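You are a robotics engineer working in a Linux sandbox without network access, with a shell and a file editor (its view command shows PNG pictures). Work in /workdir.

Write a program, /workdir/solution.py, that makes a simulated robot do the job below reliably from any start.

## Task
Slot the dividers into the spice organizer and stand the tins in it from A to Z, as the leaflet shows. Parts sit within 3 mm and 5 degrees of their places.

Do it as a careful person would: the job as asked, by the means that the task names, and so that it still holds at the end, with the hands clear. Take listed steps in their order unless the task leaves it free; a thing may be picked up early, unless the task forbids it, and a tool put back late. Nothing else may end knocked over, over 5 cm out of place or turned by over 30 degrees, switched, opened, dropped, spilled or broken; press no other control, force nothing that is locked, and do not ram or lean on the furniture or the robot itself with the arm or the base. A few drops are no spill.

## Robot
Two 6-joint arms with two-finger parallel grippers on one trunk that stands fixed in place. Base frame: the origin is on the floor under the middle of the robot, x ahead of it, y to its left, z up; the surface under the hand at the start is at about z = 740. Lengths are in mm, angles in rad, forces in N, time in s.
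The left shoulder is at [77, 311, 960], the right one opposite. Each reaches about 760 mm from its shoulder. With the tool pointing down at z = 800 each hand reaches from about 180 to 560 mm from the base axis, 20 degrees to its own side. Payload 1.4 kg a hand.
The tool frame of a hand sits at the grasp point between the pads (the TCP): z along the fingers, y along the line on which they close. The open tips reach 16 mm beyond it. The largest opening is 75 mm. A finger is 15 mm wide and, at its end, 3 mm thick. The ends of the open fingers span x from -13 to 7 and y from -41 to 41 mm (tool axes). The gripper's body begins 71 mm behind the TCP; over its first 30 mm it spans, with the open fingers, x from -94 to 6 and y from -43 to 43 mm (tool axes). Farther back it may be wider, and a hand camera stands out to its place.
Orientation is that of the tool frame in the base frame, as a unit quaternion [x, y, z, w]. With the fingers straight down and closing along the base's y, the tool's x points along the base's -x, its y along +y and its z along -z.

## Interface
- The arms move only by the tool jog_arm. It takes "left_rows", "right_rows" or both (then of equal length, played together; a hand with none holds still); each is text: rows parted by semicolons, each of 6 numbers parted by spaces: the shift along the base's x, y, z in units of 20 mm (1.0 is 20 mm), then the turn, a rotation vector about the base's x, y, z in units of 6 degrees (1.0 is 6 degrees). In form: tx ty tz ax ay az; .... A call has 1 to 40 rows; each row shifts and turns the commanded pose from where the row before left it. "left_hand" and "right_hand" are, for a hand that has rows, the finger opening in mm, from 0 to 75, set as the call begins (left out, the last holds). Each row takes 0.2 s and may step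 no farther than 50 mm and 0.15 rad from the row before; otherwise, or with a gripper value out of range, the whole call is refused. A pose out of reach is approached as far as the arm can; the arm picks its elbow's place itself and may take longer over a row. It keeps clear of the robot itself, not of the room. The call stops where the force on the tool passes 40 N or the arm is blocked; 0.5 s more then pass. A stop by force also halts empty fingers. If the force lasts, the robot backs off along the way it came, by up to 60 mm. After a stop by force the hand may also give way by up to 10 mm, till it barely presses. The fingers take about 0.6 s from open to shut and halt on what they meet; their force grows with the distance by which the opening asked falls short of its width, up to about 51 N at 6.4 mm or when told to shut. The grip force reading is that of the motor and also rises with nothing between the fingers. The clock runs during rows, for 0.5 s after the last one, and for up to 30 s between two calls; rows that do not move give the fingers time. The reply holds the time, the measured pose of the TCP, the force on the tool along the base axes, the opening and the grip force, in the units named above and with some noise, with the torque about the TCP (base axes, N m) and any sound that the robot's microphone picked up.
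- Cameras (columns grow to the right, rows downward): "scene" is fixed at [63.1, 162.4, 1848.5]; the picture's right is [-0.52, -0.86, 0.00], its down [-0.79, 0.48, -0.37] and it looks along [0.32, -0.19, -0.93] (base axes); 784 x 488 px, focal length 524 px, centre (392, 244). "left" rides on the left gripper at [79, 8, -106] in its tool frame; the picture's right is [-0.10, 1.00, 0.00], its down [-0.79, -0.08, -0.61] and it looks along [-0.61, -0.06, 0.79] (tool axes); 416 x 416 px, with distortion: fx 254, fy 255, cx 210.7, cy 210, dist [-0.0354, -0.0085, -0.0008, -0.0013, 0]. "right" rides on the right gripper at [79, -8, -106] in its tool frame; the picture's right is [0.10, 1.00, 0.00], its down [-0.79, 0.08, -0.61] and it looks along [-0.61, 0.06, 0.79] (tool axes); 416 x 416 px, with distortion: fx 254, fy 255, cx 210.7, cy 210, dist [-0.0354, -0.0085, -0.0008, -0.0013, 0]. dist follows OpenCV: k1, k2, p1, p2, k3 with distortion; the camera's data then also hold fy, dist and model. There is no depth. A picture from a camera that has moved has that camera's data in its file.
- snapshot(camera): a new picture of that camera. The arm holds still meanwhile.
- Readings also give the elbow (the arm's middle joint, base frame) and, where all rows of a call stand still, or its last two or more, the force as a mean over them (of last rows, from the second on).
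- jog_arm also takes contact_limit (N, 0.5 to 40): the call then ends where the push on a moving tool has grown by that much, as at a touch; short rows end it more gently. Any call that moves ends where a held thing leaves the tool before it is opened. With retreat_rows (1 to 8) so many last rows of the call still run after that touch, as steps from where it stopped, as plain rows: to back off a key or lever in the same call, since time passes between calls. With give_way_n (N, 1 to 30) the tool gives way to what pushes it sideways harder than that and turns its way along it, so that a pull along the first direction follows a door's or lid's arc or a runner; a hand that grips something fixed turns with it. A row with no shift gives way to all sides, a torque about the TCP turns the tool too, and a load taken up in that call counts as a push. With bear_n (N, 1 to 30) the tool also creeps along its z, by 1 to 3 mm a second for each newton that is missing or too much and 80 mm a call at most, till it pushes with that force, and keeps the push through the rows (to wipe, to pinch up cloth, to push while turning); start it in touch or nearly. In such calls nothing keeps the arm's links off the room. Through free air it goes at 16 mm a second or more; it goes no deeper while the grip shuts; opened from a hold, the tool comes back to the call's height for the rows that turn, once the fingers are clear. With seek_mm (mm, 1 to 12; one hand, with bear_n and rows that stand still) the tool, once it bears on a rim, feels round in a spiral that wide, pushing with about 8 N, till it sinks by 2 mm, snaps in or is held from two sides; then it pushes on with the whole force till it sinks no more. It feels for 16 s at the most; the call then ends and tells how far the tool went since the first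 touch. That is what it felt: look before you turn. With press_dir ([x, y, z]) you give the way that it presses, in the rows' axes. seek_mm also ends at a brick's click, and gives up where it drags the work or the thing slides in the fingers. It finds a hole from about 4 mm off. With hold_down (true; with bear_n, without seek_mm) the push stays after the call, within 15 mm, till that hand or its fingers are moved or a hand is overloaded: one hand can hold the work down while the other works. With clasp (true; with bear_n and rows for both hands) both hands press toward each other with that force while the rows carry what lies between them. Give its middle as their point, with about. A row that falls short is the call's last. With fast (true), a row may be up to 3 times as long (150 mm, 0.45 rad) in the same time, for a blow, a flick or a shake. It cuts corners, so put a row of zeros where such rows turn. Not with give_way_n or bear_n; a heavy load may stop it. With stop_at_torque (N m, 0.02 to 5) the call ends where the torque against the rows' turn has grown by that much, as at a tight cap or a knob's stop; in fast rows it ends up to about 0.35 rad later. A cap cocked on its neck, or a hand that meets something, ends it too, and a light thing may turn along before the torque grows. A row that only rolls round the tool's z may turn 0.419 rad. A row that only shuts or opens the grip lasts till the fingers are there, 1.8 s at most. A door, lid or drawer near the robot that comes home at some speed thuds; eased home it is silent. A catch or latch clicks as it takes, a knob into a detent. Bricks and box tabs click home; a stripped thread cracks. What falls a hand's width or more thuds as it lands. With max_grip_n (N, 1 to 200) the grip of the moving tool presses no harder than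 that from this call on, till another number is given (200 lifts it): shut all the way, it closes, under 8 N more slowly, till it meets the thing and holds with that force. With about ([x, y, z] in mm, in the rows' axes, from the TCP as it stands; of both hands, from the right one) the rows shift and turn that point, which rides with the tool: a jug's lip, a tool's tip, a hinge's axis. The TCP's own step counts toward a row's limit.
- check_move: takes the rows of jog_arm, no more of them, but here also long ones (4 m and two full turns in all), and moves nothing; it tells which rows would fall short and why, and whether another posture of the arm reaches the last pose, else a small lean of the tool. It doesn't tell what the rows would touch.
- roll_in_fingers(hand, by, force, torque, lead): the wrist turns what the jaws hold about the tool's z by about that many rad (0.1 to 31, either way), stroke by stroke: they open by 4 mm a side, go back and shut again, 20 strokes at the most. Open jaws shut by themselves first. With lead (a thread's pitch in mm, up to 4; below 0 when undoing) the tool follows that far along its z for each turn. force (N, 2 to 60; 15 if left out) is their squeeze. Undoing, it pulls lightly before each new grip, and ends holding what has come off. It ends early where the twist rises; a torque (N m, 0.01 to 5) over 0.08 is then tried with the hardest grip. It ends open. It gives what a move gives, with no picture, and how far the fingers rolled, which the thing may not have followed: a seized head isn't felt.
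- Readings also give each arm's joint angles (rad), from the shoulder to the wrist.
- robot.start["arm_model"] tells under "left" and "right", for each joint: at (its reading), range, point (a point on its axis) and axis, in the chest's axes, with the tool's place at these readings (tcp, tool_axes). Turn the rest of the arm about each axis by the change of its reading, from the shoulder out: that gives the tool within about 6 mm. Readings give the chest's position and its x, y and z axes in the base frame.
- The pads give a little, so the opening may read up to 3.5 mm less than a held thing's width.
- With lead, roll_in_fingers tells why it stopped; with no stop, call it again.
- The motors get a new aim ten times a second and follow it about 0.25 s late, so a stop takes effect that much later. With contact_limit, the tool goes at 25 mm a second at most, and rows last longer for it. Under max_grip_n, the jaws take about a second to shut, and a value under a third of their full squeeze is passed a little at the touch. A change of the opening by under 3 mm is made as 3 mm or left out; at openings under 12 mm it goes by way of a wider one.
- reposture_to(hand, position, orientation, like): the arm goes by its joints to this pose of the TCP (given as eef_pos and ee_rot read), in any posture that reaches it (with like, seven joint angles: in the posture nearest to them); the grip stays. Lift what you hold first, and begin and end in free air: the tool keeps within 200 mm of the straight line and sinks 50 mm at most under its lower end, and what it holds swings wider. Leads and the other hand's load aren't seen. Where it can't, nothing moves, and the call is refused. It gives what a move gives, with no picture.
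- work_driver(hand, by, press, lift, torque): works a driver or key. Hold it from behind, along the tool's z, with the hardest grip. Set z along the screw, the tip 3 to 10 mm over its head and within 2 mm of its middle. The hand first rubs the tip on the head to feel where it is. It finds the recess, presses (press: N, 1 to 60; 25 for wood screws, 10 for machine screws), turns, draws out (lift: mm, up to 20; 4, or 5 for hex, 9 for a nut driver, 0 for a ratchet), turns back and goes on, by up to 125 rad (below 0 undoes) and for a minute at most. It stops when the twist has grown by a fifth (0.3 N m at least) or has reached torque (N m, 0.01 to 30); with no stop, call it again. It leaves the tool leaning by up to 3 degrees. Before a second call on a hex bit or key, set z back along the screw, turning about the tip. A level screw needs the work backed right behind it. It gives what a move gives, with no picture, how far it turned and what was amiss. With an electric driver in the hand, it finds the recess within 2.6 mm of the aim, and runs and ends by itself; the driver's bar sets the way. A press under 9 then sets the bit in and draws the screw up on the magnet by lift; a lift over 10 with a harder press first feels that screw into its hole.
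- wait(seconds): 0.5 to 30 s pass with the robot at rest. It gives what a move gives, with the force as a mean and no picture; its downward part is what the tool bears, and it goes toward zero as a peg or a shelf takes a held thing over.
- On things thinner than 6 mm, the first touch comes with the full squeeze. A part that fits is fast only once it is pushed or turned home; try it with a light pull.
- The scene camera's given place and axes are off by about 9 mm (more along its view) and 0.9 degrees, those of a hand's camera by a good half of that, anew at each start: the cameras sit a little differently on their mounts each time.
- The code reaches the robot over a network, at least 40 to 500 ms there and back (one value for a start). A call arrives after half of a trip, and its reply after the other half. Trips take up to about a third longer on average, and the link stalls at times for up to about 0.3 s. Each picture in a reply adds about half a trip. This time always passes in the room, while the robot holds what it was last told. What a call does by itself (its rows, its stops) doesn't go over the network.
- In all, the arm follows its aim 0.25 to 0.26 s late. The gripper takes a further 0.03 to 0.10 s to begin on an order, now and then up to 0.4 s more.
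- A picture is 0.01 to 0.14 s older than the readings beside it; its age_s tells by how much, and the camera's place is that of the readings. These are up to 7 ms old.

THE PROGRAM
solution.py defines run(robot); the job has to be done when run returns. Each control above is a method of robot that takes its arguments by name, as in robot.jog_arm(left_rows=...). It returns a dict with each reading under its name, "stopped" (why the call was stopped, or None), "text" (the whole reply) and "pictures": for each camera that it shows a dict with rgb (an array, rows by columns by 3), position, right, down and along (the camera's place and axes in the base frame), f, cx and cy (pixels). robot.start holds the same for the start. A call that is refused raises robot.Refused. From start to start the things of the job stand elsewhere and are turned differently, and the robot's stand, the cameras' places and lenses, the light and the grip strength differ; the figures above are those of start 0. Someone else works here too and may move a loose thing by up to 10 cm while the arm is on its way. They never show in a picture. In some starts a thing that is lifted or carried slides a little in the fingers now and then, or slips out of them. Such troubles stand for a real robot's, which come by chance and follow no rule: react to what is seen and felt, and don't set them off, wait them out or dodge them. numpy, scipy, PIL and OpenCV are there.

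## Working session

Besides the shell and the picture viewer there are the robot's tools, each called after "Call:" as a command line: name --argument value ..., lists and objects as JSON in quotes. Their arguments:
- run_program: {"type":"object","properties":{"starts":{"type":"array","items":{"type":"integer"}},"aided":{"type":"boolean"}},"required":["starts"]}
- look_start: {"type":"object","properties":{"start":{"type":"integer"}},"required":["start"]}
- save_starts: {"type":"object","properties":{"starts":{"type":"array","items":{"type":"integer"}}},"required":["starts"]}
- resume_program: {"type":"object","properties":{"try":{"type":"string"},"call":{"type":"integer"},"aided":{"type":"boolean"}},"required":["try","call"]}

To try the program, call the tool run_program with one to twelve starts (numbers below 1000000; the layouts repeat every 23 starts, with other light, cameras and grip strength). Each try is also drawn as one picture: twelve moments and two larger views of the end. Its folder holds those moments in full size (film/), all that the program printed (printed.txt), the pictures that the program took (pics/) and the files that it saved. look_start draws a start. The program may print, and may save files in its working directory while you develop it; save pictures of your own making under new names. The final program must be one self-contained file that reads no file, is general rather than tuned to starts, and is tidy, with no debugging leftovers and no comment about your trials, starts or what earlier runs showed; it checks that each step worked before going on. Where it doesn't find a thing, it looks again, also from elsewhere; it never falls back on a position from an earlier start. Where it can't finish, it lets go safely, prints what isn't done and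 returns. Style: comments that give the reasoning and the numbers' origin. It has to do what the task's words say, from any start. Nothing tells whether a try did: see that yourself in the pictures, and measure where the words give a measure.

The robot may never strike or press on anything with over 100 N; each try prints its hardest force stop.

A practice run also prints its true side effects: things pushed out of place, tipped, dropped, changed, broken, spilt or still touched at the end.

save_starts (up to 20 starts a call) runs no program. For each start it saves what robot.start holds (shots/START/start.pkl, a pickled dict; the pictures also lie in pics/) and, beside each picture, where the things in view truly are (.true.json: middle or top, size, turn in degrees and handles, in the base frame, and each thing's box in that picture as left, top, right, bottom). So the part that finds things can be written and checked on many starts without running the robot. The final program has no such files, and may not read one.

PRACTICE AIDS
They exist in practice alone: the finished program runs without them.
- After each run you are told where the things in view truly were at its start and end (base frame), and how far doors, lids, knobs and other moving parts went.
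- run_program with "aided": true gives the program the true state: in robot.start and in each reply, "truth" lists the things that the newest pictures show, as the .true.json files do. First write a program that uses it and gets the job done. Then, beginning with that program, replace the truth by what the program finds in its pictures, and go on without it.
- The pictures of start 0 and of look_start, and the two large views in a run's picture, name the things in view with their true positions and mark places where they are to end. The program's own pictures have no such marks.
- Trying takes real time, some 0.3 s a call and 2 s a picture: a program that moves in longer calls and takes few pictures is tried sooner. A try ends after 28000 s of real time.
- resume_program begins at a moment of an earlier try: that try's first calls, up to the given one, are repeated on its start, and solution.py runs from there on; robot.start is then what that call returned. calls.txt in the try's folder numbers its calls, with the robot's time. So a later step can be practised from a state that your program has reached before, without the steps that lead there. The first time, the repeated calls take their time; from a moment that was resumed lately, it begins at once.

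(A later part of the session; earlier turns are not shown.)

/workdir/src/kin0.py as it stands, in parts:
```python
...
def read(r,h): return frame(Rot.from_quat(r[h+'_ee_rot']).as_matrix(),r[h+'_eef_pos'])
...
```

```bash
cd /workdir && grep -n "def levelled" -A14 m/*.py; grep -n "def lying_spread" -A12 m/*.py; grep -n "def lies" -A6 m/*.py; grep -n "TABLE_Z\b" m/*.py | head -40; cat m/g_motion.py
```

```text
m/b_geom.py:66:def levelled(a):
m/b_geom.py-67-    """The same place and heading, standing quite upright; what lies is left as it is."""
m/b_geom.py-68-    return a if lies(a) else pose(*a[:3, 3]) @ turn("z", heading_of(a))
m/b_geom.py-69-
m/b_geom.py-70-
m/b_geom.py-71-def wrapped(angle, period=2 * np.pi):
m/b_geom.py-72-    return (angle + period / 2) % period - period / 2
m/b_geom.py-73-
m/b_geom.py-74-
m/b_geom.py-75-FINGERS_DOWN = np.diag([-1.0, 1.0, -1.0, 1.0])
m/b_geom.py-76-
m/b_geom.py-77-
m/b_geom.py-78-def hand_pose(position, yaw, lean):
m/b_geom.py-79-    """A tool pose whose fingers point down and lean towards yaw; the camera trails behind."""
m/b_geom.py-80-    return pose(*np.moveaxis(np.asarray(position, float), -1, 0)) @ turn("z", yaw) @ turn("y", -lean) @ FINGERS_DOWN
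m/e_toppled.py:119:def lying_spread(shape, place, doubt):
m/e_toppled.py-120-    """The spread of a fallen part's pose: it may be shifted, turned about its middle, and tilted a little."""
m/e_toppled.py-121-    turns = np.array([0.4, 0.4, 1]) * doubt * 45 / max(shape.half[0], shape.height / 2)
m/e_toppled.py-122-    return adjoint(inverse(place) @ pose(*middle_of(shape, place))) @ spread_of((doubt, doubt, 2), turns)
m/e_toppled.py-123-
m/e_toppled.py-124-
m/e_toppled.py-125-def fallen_poses(pictures, bench, part):
m/e_toppled.py-126-    """The likeliest poses of a part, whichever way it lies, each with a score. Either end may be its top.
m/e_toppled.py-127-
m/e_toppled.py-128-    Many random poses are rated, and the best of them are shaken less and less to find better ones beside them.
m/e_toppled.py-129-    """
m/e_toppled.py-130-    evidence, random = [Evidence(picture, bench, part) for picture in pictures], np.random.default_rng(0)
m/e_toppled.py-131-    width, length = part.shape.height / 2, max(part.shape.height / 2, part.shape.half[0])
m/b_geom.py:61:def lies(a):
m/b_geom.py-62-    """Whether it is toppled or leans on something."""
m/b_geom.py-63-    return a[2, 2] < np.cos(12 * DEG)
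m/b_geom.py-64-
m/b_geom.py-65-
m/b_geom.py-66-def levelled(a):
m/b_geom.py-67-    """The same place and heading, standing quite upright; what lies is left as it is."""
m/a_head.py:22:TABLE_Z = 740.0                  # from the task; the calibration refines it
m/a_head.py:40:CRUISE_Z = TABLE_Z + BOX_FLOOR + TIN_HEIGHT + 20     # whatever travels stays above this height
m/d_calib.py:95:            pixels = picture.pixels_of(np.stack([x, y, np.full(x.shape, TABLE_Z)], -1))
m/e_find.py:76:    grid = table_grid(step, TABLE_Z + 0.7 * BOX_RIM)
m/e_find.py:88:            best = (score[at], pose(*grid[at][:2], TABLE_Z) @ turn("z", heading))
m/e_find.py:128:    layers = [carved(pictures, maps, table_grid(BAR_STEP, TABLE_Z + TRAY_FLOOR + z)) for z in (14, 26, 38)]
m/e_find.py:129:    return table_grid(BAR_STEP, TABLE_Z + TRAY_FLOOR), np.sqrt(np.prod(layers, 0))
m/e_misc.py:22:        spots, score = apply(pose(*draws.T[:2], TABLE_Z) @ turn("z", draws[:, 2]), points), 0
m/e_misc.py:28:    guess = pose(*best[0, :2], TABLE_Z) @ turn("z", best[0, 2])
m/e_misc.py:59:    grid = table_grid(BARE_STEP, TABLE_Z + TRAY_FLOOR / 2)
m/e_tins.py:39:    points, wanted = scan_level(picture, TABLE_Z + TRAY_FLOOR / 2 + TIN_HEIGHT, 2)
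m/e_toppled.py:86:        height += TABLE_Z + TRAY_FLOOR / 2 + (kind > 0.35) * random.uniform(-5, 60, count)
m/e_toppled.py:95:    possible = on_table(middles[:, :3, 3]) & (middles[:, 2, 3] > TABLE_Z - 6)
m/f_plan.py:41:ROBOT = [Solid(pose(z=TABLE_Z), np.array([168.0, 442.0]), 122.0),
m/f_plan.py:42:         *(Solid(pose(*shoulder(hand)[:2], TABLE_Z), np.full(2, 84.0), 290.0, 84.0) for hand in SIDE)]
m/f_plan.py:54:        self.box = pose(*place[:2, 3], TABLE_Z) @ turn("z", heading_of(place))
m/f_plan.py:90:    gaps = centres[..., 2] - min(TABLE_Z + TRAY_FLOOR, foot + 2)
m/f_plan.py:107:    middle = pose(*shoulder(hand)[:2], TABLE_Z) @ turn("z", np.arctan2(span[1], span[0])) @ pose(length / 2)
m/f_plan.py:145:    stops = [tools, pose(z=CRUISE_Z - TABLE_Z) @ tools] + [places[:, None] @ move @ grips for move in moves]
m/g_motion.py:86:            part.pose, part.lost = pose(*place[:2, 3], TABLE_Z) @ turn("z", heading_of(place)), True
m/g_motion.py:137:        upright = pose(*tool[:2, 3], TABLE_Z) @ turn("z", yaw_of(tool))
m/h_survey.py:152:    last = (bench.box if part.pose is None else part.pose)[:3, 3] * [1, 1, 0] + [0, 0, TABLE_Z + 30]
m/h_survey.py:153:    points = np.array(list(product((310, 470, 630), range(-620, 480, 155), [TABLE_Z + 30])))
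m/j_divider.py:254:    lifted = apply(box, corners_of((*-BOX_HALF, 0), (*BOX_HALF, 0)))[:, 2].max() - TABLE_Z


# ---------------------------------------------------------------- moving an arm

class Trouble(Exception):
    """A step did not go as planned; the caller looks again and decides what to do."""


class Missing(Trouble):
    """A part is not to be found where it should be, so trying the same step again is of no use."""


class BoxMoved(Trouble):
    """The organizer is not where it was."""


class Stuck(Exception):
    """A part is wedged. Pulling on it would carry the organizer off, so the job ends here."""


def between(start, end, shift_step, turn_step=4 * DEG):
    """Poses on the straight way from start (left out) to end."""
    shift, rotation = end[:3, 3] - start[:3, 3], to_twist(inverse(start) @ end)[3:]
    count = int(max(1, np.ceil(np.linalg.norm(shift) / shift_step), np.ceil(np.linalg.norm(rotation) / turn_step)))
    return [pose(*shift * k) @ start @ from_twist(np.r_[0, 0, 0, rotation * k]) for k in np.linspace(0, 1, count + 1)[1:]]


class Arm(Calibration):
    """One arm. All poses are true ones; the calibration turns them into what the motors are told."""

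    def __init__(self, robot, hand, bench):
        super().__init__(hand)
        self.robot, self.bench, self.reply = robot, bench, robot.start
        self.command = self.reading          # rows count from the last command, not from the reading
        self.part, self.held = None, None    # what the hand holds, and its pose in the tool frame
        self.other = None                    # the other arm

    @property
    def reading(self):
        return frame(Rotation.from_quat(self.reply[self.hand + "_ee_rot"]).as_matrix(), self.reply[self.hand + "_eef_pos"])

    @property
    def tool(self):
        """Where the tool has got to."""
        return self.tool_at(joints_for(self.hand, self.reading))

    @property
    def aim(self):
        """Where the tool was last told to be."""
        return self.tool_at(joints_for(self.hand, self.command))

    @property
    def opening(self):
        return self.reply[self.hand + "_gripper_width"]

    def look(self):
        """A new picture, in which what the hand holds is left out."""
        picture = Picture(self, self.robot.snapshot(camera=self.hand)["pictures"][self.hand], self.opening)
        if self.part is not None:
            picture.cover_part(self.part.shape, picture.tool @ self.held)
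        return picture

    def play(self, path, rest=2, opening=None, touching=False, **options):
        """Go through a list of joint readings, then rest for some rows. Tells why it stopped early, if it did.

        In free air the next move counts from where the tool came to rest. While it is touching something
        it counts from the command, so that the soft joints keep up their push.
        """
        commands = [self.command] + [forward(self.hand, joints) for joints in path]
        commands += commands[-1:] * rest
        if opening is not None:
            options[self.hand + "_hand"] = float(opening)
        for first in range(0, len(commands) - 1, 40):
            part = commands[first:first + 41]
            rows = [np.r_[(b[:3, 3] - a[:3, 3]) / 20, to_twist(b @ inverse(a))[3:] / (6 * DEG)]
                    for a, b in zip(part, part[1:])]
            text = "; ".join(" ".join(f"{value:.5f}" for value in row) for row in rows)
            self.reply = self.robot.jog_arm(**{self.hand + "_rows": text}, **options)
            stopped = self.reply["stopped"] or ("out of reach" in self.reply["text"] and "out of reach")
            if stopped:
                break
        self.command = commands[-1] if touching and not stopped else self.reading
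        if self.part is not None and ("left the tool" in (stopped or "") or self.opening < self.part.shape.half[1] / 2.5):
            part, self.part = self.part, None
            place = self.tool @ self.held
            part.pose, part.lost = pose(*place[:2, 3], TABLE_Z) @ turn("z", heading_of(place)), True
            raise Trouble(f"the {part.name} slipped out of the fingers")
        return stopped

    def reachable(self, tool):
        """The pose itself or, if it is a little too far, the nearest one that leaves 5 mm of reach to spare."""
        inward = shoulder(self.hand) - (tool @ inverse(WRIST_TO_TOOL))[:3, 3]
        options = pose(*np.outer(inward / np.linalg.norm(inward), np.arange(0, 25, 0.5))) @ tool
        joints = self.joints_for(options)
        return options[np.argmax((joint_room(joints) > 0.03) & (joints[:, 2] > STRAIGHT_ELBOW + 0.28))]

    def line(self, stops, step):
        return [self.joints_for(self.reachable(at)) for a, b in zip(stops, stops[1:]) for at in between(a, b, step)]

    def arc(self, start, goal):
        """The way on which all joints turn evenly, so that none leaves its range; it starts and ends softly."""
        start, end = self.joints_for(start), self.joints_for(goal)
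        pace = 1.0 if self.part is None else 0.4     # a load is carried gently, so that it is not flung if it slips
        for count in range(1, 400):
            share = np.linspace(0, 1, count + 1)[:, None]
            path = start + (end - start) * (share - np.sin(2 * np.pi * share) / (3 * np.pi))
            tools = forward(self.hand, path)
            steps = np.abs([to_twist(inverse(a) @ b) for a, b in zip(tools, tools[1:])])
            if (np.linalg.norm(steps.reshape(-1, 2, 3), axis=2) < pace * np.array([40, 0.14])).all():
                return list(path[1:])

    def slide(self, *goals, step=15.0, **options):
        """Go to each of the tool poses in a straight line."""
        return self.play(self.line([self.aim, *goals], step), **options)

    def settle(self, goal, step=8.0, tolerance=0.7):
        """Go to a pose in free air. Friction leaves the tool about 1 mm off, anew each time, so try till it is near."""
        for again in range(6):
            if self.slide(goal, step=step, rest=2) or apart(self.tool, goal) < tolerance * (1 + again / 6):
                break

    def grip(self, opening, **options):
        return self.play([], rest=5, opening=opening, **options)

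    def spheres(self):
        """The outline of the hand and of what it holds."""
        spheres = hand_spheres(self.opening)
        if self.part is not None:
            (length, width), height = self.part.shape.half, self.part.shape.height
            points = list(product(np.linspace(-length, length, int(length / 12) + 2), (-width, width), (0, height)))
            spheres = np.vstack([spheres, np.c_[apply(self.held, points), np.zeros(len(points))]])
        return spheres

    def obstacles(self):
        """What stands on the table, the other hand's load, and endlessly tall blocks round that hand and its arm."""
        tool, spheres, load = self.other.tool, hand_spheres(self.other.opening), self.other.part
        upright = pose(*tool[:2, 3], TABLE_Z) @ turn("z", yaw_of(tool))
        centres = apply(inverse(upright) @ tool, spheres[:, :3])[:, :2]
        low, high = (centres - spheres[:, 3:]).min(0), (centres + spheres[:, 3:]).max(0)
        hand = Solid(upright @ pose(*(low + high) / 2), (high - low) / 2 + ARM_MARGIN, np.inf, 30.0)
        solids = self.bench.solids(but=(self.part, load)) + [hand, links_of(self.other.hand, tool)]
        if load is not None:
            solids.append(Solid(tool @ self.other.held, load.shape.half + ARM_MARGIN, load.shape.height + ARM_MARGIN))
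        return solids

    def raised(self, tool, extra=0.0):
        """The pose above this one in which hand and load pass over all tins."""
        spheres = self.spheres()
        lowest = (apply(tool, spheres[:, :3])[:, 2] - spheres[:, 3]).min()
        return self.reachable(pose(z=max(0, CRUISE_Z + extra - lowest)) @ tool)

    def drawn_in(self, tool, radius):
        """The pose turned upright and drawn back towards the shoulder, short of the leaflet."""
        out = tool[:2, 3] - shoulder(self.hand)[:2]
        heading = np.arctan2(out[1], out[0])
        yaw = heading + np.clip(wrapped(yaw_of(tool) - heading), -1.2, 1.2)
        place = shoulder(self.hand)[:2] + out * min(1, radius / np.linalg.norm(out))
        return self.raised(hand_pose([*place, tool[2, 3]], yaw, 0.6 * lean_of(tool)), 25)

    def route(self, goal):
        """A way up, over and down to a tool pose, and its smallest gap: the first of a few that keeps well clear."""
        start, solids, best = self.aim, self.obstacles(), ([], -np.inf)
        for extra, radius in ((0, None), (25, None), (50, None), (0, 440), (0, 360), (0, 280), (0, 220)):
            stops = [self.raised(start, extra), self.raised(goal, extra)]
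            if radius:
                stops[1:1] = self.drawn_in(start, radius), self.drawn_in(goal, radius)
            if joint_room(self.joints_for(np.array(stops[1:]))).min() < 0:
                continue
            over = [joints for a, b in zip(stops, stops[1:]) for joints in self.arc(a, b)]
            gaps = arm_clearance(self.hand, np.array([self.tool_at(joints) for joints in over]), self.spheres(), solids)
            # An arm that starts too near to something may leave, so long as it comes no nearer.
            leaving = gaps > np.maximum.accumulate(gaps) - 1
            gap = min(np.where(leaving, np.maximum(gaps, 3), gaps).min(), gaps[-1])
            if gap > best[1]:
                best = self.line([start, stops[0]], 20) + over + self.line([stops[-1], goal], 15), gap
            if gap > 14:
                break
        return best

    def travel(self, goal, make_way=True, **options):
        """Go to a tool pose through free air; the other arm makes way if need be."""
        path, gap = self.route(goal)
        if gap < 14 and make_way and self.other.part is None:
            self.other.park()
            path, gap = self.route(goal)
        if gap < 2:
            raise Trouble(f"there is no free way for the {self.hand} arm")
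        stopped = self.play(path, rest=3, **options)
        if stopped and (stopped != "out of reach" or np.linalg.norm((self.tool - goal)[:3, 3]) > 8):
            reached = np.argmin(np.abs(path - joints_for(self.hand, self.reading)).max(1))
            self.play(self.arc(self.aim, self.tool_at(path[max(reached - 4, 0)])))       # back off the way it came
            raise Trouble(f"the {self.hand} arm was stopped on its way: {stopped}")

    def rise(self):
        """Go straight up until hand and load are above all tins."""
        self.slide(self.raised(self.aim), step=12)

    def polar(self, radius, inward, z, lean):
        """A tool pose that faces away from the shoulder; inward is its heading towards the other arm, in degrees."""
        yaw = -SIDE[self.hand] * inward * DEG
        position = shoulder(self.hand) * [1, 1, 0] + [radius * np.cos(yaw), radius * np.sin(yaw), z]
        return hand_pose(position, yaw, lean * DEG)

    def park(self):
        """Wait at the robot's side, out of the other arm's way."""
        rest = self.polar(250, -45, 970, 0)
        if np.linalg.norm((self.tool - rest)[:3, 3]) > 30:
            self.travel(rest, make_way=False)

    def view(self, point, distance, aside, lean):
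        """A picture of the point from about this distance, aside and lean (degrees); None if it is out of reach."""
        outward = np.arctan2(*(point - shoulder(self.hand))[1::-1])
        tool = viewpoint(self, point, distance, outward + aside * DEG, lean * DEG, self.bench.solids(but=[self.part]))
        if tool is None:
            return None
        self.travel(tool, opening=None if self.part else 75)
        return self.look()
```

```bash
cd /workdir && cp solution.py final_v3.py && python3 -c "import ast;ast.parse(open('solution.py').read())" && grep -n -i "say(\|checkpoint\|truth\|open(\|pickle\|start [0-9]\|earlier\|trial\|debug" solution.py; sed -n 1,45p solution.py
```

```text
"""Assemble the spice organizer: five short dividers, the long one, then twelve tins from A to Z.

The joint readings are several degrees off, so each arm first calibrates itself on the organizer.
After that every grasp and every placing is aimed from a close picture of the hand's own camera.
Lengths are in mm. Poses are 4 x 4 matrices; "world" is the robot's base frame.
"""
from contextlib import suppress
from copy import copy
from dataclasses import dataclass, field
from itertools import product

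import cv2
import numpy as np
from scipy.ndimage import gaussian_filter1d, maximum_filter
from scipy.optimize import linear_sum_assignment
from scipy.spatial.transform import Rotation

DEG = np.pi / 180

# ---------------------------------------------------------------- the kit, as measured in pictures

TABLE_Z = 740.0                  # from the task; the calibration refines it
TRAY_FLOOR = 4.0                 # things on a tray stand this much higher

# The organizer's frame lies on the table: x along its length, the name plate on the -y wall.
BOX_HALF = np.array([171.8, 61.8])
BOX_RIM, BOX_FLOOR, BOX_FEET = 49.0, 8.8, 1.9
BOX_WALL, GROOVE_DEPTH, GROOVE_HALF = 5.0, 4.3, 2.8
SLOT_DEPTH = BOX_RIM - BOX_FLOOR
CELL = 55.0                      # spacing of the grooves and of the cells
GROOVES = CELL * np.arange(-2, 3)

# A divider's frame lies at the middle of its lower edge, x along it.
SHORT_HALF, LONG_HALF, DIVIDER_HEIGHT, DIVIDER_HALF = 56.5, 166.5, 40.0, 2.5
NOTCH_HALF = 3.2

# A tin's frame lies at the middle of its foot.
TIN_RADIUS, TIN_HEIGHT = 20.0, 70.0

CRUISE_Z = TABLE_Z + BOX_FLOOR + TIN_HEIGHT + 20     # whatever travels stays above this height


# ---------------------------------------------------------------- poses and the arm's kinematics

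def pose(x=0.0, y=0.0, z=0.0):
```

Call:
run_program --starts '[203,205,184,186,187]'

```text
start 203: the program ran to its end; ended at 1574 s after 667 calls; force stops 0; side effects: none; picture: runs/064_start203/film.png
truly, at the start (base frame, mm): spice organizer middle [489.0, -52.0, 764.0], turned 88.0 degrees; short divider middle [370.0, -340.0, 764.0], turned -90.0 degrees; short divider middle [406.0, -340.0, 764.0], turned -90.0 degrees; short divider middle [442.0, -340.0, 764.0], turned -90.0 degrees; short divider middle [478.0, -340.0, 764.0], turned -90.0 degrees; short divider middle [514.0, -340.0, 764.0], turned -90.0 degrees; long divider middle [512.0, -448.0, 764.0], turned 0.0 degrees; anise tin middle [509.0, 225.0, 779.0], turned -151.0 degrees; basil tin middle [347.0, 35.0, 775.0], turned 134.0 degrees; chili tin middle [638.0, -163.0, 775.0], turned 54.0 degrees; dill tin middle [558.0, 331.0, 779.0], turned -94.0 degrees; fennel tin middle [610.0, -391.0, 779.0], turned 61.0 degrees; ginger tin middle [391.0, 328.0, 779.0], turned -50.0 degrees; mace tin middle [650.0, 107.0, 775.0], turned -1.0 degrees; nutmeg tin middle [686.0, -562.0, 775.0], turned -141.0 degrees; oregano tin middle [619.0, 225.0, 779.0], turned -134.0 degrees
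truly, at the end (base frame, mm): spice organizer middle [489.0, -52.0, 764.0], turned 88.0 degrees; short divider middle [493.0, 58.0, 769.0], turned -2.0 degrees; short divider middle [491.0, 3.0, 769.0], turned -2.0 degrees; short divider middle [489.0, -52.0, 769.0], turned -2.0 degrees; short divider middle [487.0, -107.0, 769.0], turned -2.0 degrees; short divider middle [485.0, -162.0, 769.0], turned -2.0 degrees; long divider middle [489.0, -52.0, 769.0], turned 88.0 degrees; anise tin middle [456.0, -190.0, 784.0], turned 167.0 degrees; basil tin middle [458.0, -134.0, 784.0], turned 124.0 degrees; chili tin middle [460.0, -78.0, 784.0], turned -24.0 degrees; dill tin middle [461.0, -23.0, 784.0], turned -144.0 degrees; fennel tin middle [464.0, 30.0, 784.0], turned 120.0 degrees; ginger tin middle [465.0, 86.0, 784.0], turned -98.0 degrees; mace tin middle [512.0, -192.0, 784.0], turned 5.0 degrees; nutmeg tin middle [514.0, -137.0, 784.0], turned -96.0 degrees; oregano tin middle [515.0, -80.0, 784.0], turned -158.0 degrees
the nutmeg tin slipped out of the fingers
All dividers and tins are in. The ginger tin is farthest from its place, by 1.4 mm.

start 205: the program ran to its end; ended at 1461 s after 633 calls; force stops 0; side effects: none; picture: runs/064_start205/film.png
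truly, at the start (base frame, mm): spice organizer middle [500.0, -47.0, 764.0], turned -90.0 degrees; short divider middle [364.0, -334.0, 764.0], turned -90.0 degrees; short divider middle [400.0, -334.0, 764.0], turned -90.0 degrees; short divider middle [436.0, -334.0, 764.0], turned -90.0 degrees; short divider middle [472.0, -334.0, 764.0], turned -90.0 degrees; short divider middle [508.0, -333.0, 764.0], turned -90.0 degrees; long divider middle [506.0, -441.0, 764.0], turned 0.0 degrees; anise tin middle [618.0, 281.0, 779.0], turned 10.0 degrees; basil tin middle [660.0, 68.0, 775.0], turned 86.0 degrees; chili tin middle [633.0, -380.0, 779.0], turned -168.0 degrees; dill tin middle [476.0, 285.0, 779.0], turned 11.0 degrees; fennel tin middle [698.0, -167.0, 775.0], turned 7.0 degrees; ginger tin middle [357.0, 15.0, 775.0], turned -134.0 degrees; mace tin middle [372.0, 354.0, 779.0], turned 92.0 degrees; nutmeg tin middle [363.0, -103.0, 775.0], turned -52.0 degrees; oregano tin middle [334.0, 420.0, 775.0], turned 78.0 degrees
truly, at the end (base frame, mm): spice organizer middle [499.0, -47.0, 764.0], turned -90.0 degrees; short divider middle [499.0, 63.0, 769.0], turned 0.0 degrees; short divider middle [499.0, 8.0, 769.0], turned 0.0 degrees; short divider middle [499.0, -47.0, 769.0], turned 0.0 degrees; short divider middle [499.0, -102.0, 769.0], turned 0.0 degrees; short divider middle [500.0, -157.0, 769.0], turned 0.0 degrees; long divider middle [499.0, -47.0, 769.0], turned 90.0 degrees; anise tin middle [526.0, 91.0, 784.0], turned -34.0 degrees; basil tin middle [528.0, 36.0, 784.0], turned 146.0 degrees; chili tin middle [526.0, -20.0, 784.0], turned -115.0 degrees; dill tin middle [527.0, -75.0, 784.0], turned -49.0 degrees; fennel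 tin middle [528.0, -130.0, 784.0], turned 13.0 degrees; ginger tin middle [527.0, -186.0, 784.0], turned -134.0 degrees; mace tin middle [473.0, 89.0, 784.0], turned 77.0 degrees; nutmeg tin middle [471.0, 37.0, 784.0], turned -36.0 degrees; oregano tin middle [473.0, -19.0, 784.0], turned 3.0 degrees
All dividers and tins are in. The nutmeg tin is farthest from its place, by 1.7 mm.

start 184: the program ran to its end; ended at 1470 s after 693 calls; force stops 0; side effects: none; picture: runs/064_start184/film.png
truly, at the start (base frame, mm): spice organizer middle [408.0, -143.0, 764.0], turned 99.0 degrees; short divider middle [307.0, -440.0, 764.0], turned -90.0 degrees; short divider middle [343.0, -440.0, 764.0], turned -90.0 degrees; short divider middle [379.0, -440.0, 764.0], turned -90.0 degrees; short divider middle [415.0, -440.0, 764.0], turned -90.0 degrees; short divider middle [451.0, -440.0, 764.0], turned -90.0 degrees; long divider middle [449.0, -548.0, 764.0], turned 0.0 degrees; anise tin middle [682.0, 105.0, 775.0], turned 100.0 degrees; basil tin middle [567.0, 232.0, 779.0], turned -173.0 degrees; chili tin middle [563.0, -414.0, 779.0], turned 144.0 degrees; dill tin middle [417.0, 188.0, 779.0], turned 39.0 degrees; fennel tin middle [564.0, -478.0, 779.0], turned -171.0 degrees; ginger tin middle [312.0, 164.0, 779.0], turned -142.0 degrees; mace tin middle [572.0, -181.0, 775.0], turned -56.0 degrees; nutmeg tin middle [584.0, -336.0, 775.0], turned 97.0 degrees; oregano tin middle [566.0, 397.0, 775.0], turned 159.0 degrees
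truly, at the end (base frame, mm): spice organizer middle [408.0, -143.0, 764.0], turned 98.0 degrees; short divider middle [392.0, -33.0, 769.0], turned 8.0 degrees; short divider middle [400.0, -88.0, 769.0], turned 8.0 degrees; short divider middle [408.0, -142.0, 769.0], turned 8.0 degrees; short divider middle [416.0, -197.0, 769.0], turned 8.0 degrees; short divider middle [424.0, -251.0, 769.0], turned 8.0 degrees; long divider middle [408.0, -142.0, 769.0], turned 98.0 degrees; anise tin middle [400.0, -283.0, 784.0], turned 79.0 degrees; basil tin middle [392.0, -229.0, 784.0], turned 163.0 degrees; chili tin middle [385.0, -173.0, 784.0], turned 159.0 degrees; dill tin middle [378.0, -119.0, 784.0], turned 17.0 degrees; fennel tin middle [369.0, -64.0, 784.0], turned 176.0 degrees; ginger tin middle [360.0, -11.0, 784.0], turned 138.0 degrees; mace tin middle [457.0, -277.0, 784.0], turned -101.0 degrees; nutmeg tin middle [448.0, -219.0, 784.0], turned 69.0 degrees; oregano tin middle [439.0, -165.0, 784.0], turned 93.0 degrees
the short divider has shifted in the fingers
the ginger tin slipped out of the fingers
All dividers and tins are in. The pepper tin is farthest from its place, by 1.5 mm.

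start 186: the program ran to its end; ended at 1724 s after 813 calls; force stops 0; side effects: none; picture: runs/064_start186/film.png
truly, at the start (base frame, mm): spice organizer middle [469.0, -76.0, 764.0], turned -103.0 degrees; short divider middle [376.0, -389.0, 764.0], turned -90.0 degrees; short divider middle [412.0, -389.0, 764.0], turned -90.0 degrees; short divider middle [448.0, -389.0, 764.0], turned -90.0 degrees; short divider middle [484.0, -388.0, 764.0], turned -90.0 degrees; short divider middle [520.0, -388.0, 764.0], turned -90.0 degrees; long divider middle [519.0, -496.0, 764.0], turned 0.0 degrees; anise tin middle [431.0, 370.0, 775.0], turned -12.0 degrees; basil tin middle [419.0, 157.0, 779.0], turned -71.0 degrees; chili tin middle [491.0, -591.0, 775.0], turned 47.0 degrees; dill tin middle [472.0, 240.0, 779.0], turned -38.0 degrees; fennel tin middle [669.0, -230.0, 775.0], turned -123.0 degrees; ginger tin middle [598.0, 412.0, 775.0], turned 162.0 degrees; mace tin middle [411.0, 445.0, 775.0], turned 162.0 degrees; nutmeg tin middle [613.0, -452.0, 779.0], turned -41.0 degrees; oregano tin middle [630.0, -65.0, 775.0], turned 89.0 degrees
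truly, at the end (base frame, mm): spice organizer middle [469.0, -76.0, 764.0], turned -103.0 degrees; short divider middle [494.0, 31.0, 769.0], turned -13.0 degrees; short divider middle [481.0, -23.0, 769.0], turned -13.0 degrees; short divider middle [469.0, -76.0, 769.0], turned -13.0 degrees; short divider middle [456.0, -130.0, 769.0], turned -14.0 degrees; short divider middle [443.0, -183.0, 769.0], turned -13.0 degrees; long divider middle [468.0, -76.0, 769.0], turned 77.0 degrees; anise tin middle [527.0, 50.0, 784.0], turned -93.0 degrees; basil tin middle [515.0, -4.0, 784.0], turned -93.0 degrees; chili tin middle [501.0, -56.0, 784.0], turned 116.0 degrees; dill tin middle [488.0, -109.0, 784.0], turned -51.0 degrees; fennel tin middle [475.0, -163.0, 784.0], turned -98.0 degrees; ginger tin middle [464.0, -217.0, 784.0], turned 43.0 degrees; mace tin middle [473.0, 64.0, 784.0], turned 81.0 degrees; nutmeg tin middle [461.0, 11.0, 784.0], turned 5.0 degrees; oregano tin middle [448.0, -42.0, 784.0], turned 76.0 degrees
the right hand's pictures of the organizer do not agree
the right hand's pictures of the organizer do not agree
the right hand's pictures of the organizer do not agree
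the right hand's pictures of the organizer do not agree
the organizer is not where it was
All dividers and tins are in. The basil tin is farthest from its place, by 1.6 mm.

start 187: the program ran to its end; ended at 1493 s after 709 calls; force stops 0; side effects: none; picture: runs/064_start187/film.png
truly, at the start (base frame, mm): spice organizer middle [541.0, -38.0, 764.0], turned -98.0 degrees; short divider middle [367.0, -325.0, 764.0], turned -92.0 degrees; short divider middle [403.0, -326.0, 764.0], turned -92.0 degrees; short divider middle [439.0, -327.0, 764.0], turned -92.0 degrees; short divider middle [475.0, -328.0, 764.0], turned -92.0 degrees; short divider middle [511.0, -329.0, 764.0], turned -92.0 degrees; long divider middle [506.0, -437.0, 764.0], turned -2.0 degrees; anise tin middle [645.0, 465.0, 775.0], turned 39.0 degrees; basil tin middle [358.0, -20.0, 775.0], turned 49.0 degrees; chili tin middle [691.0, -177.0, 775.0], turned -25.0 degrees; dill tin middle [512.0, 290.0, 779.0], turned -67.0 degrees; fennel tin middle [589.0, -309.0, 779.0], turned -4.0 degrees; ginger tin middle [392.0, 56.0, 775.0], turned 174.0 degrees; mace tin middle [591.0, 310.0, 779.0], turned -76.0 degrees; nutmeg tin middle [509.0, -549.0, 775.0], turned 87.0 degrees; oregano tin middle [403.0, 344.0, 779.0], turned 125.0 degrees
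truly, at the end (base frame, mm): spice organizer middle [540.0, -37.0, 764.0], turned -98.0 degrees; short divider middle [555.0, 72.0, 769.0], turned -8.0 degrees; short divider middle [548.0, 17.0, 769.0], turned -8.0 degrees; short divider middle [540.0, -37.0, 769.0], turned -8.0 degrees; short divider middle [532.0, -92.0, 769.0], turned -8.0 degrees; short divider middle [524.0, -146.0, 769.0], turned -8.0 degrees; long divider middle [540.0, -37.0, 769.0], turned 82.0 degrees; anise tin middle [586.0, 94.0, 784.0], turned -29.0 degrees; basil tin middle [579.0, 40.0, 784.0], turned 44.0 degrees; chili tin middle [571.0, -14.0, 784.0], turned -19.0 degrees; dill tin middle [563.0, -69.0, 784.0], turned -90.0 degrees; fennel tin middle [555.0, -123.0, 784.0], turned 33.0 degrees; ginger tin middle [547.0, -177.0, 784.0], turned 142.0 degrees; mace tin middle [533.0, 104.0, 784.0], turned -135.0 degrees; nutmeg tin middle [524.0, 48.0, 784.0], turned 153.0 degrees; oregano tin middle [517.0, -7.0, 784.0], turned 48.0 degrees
All dividers and tins are in. The anise tin is farthest from its place, by 1.4 mm.
```

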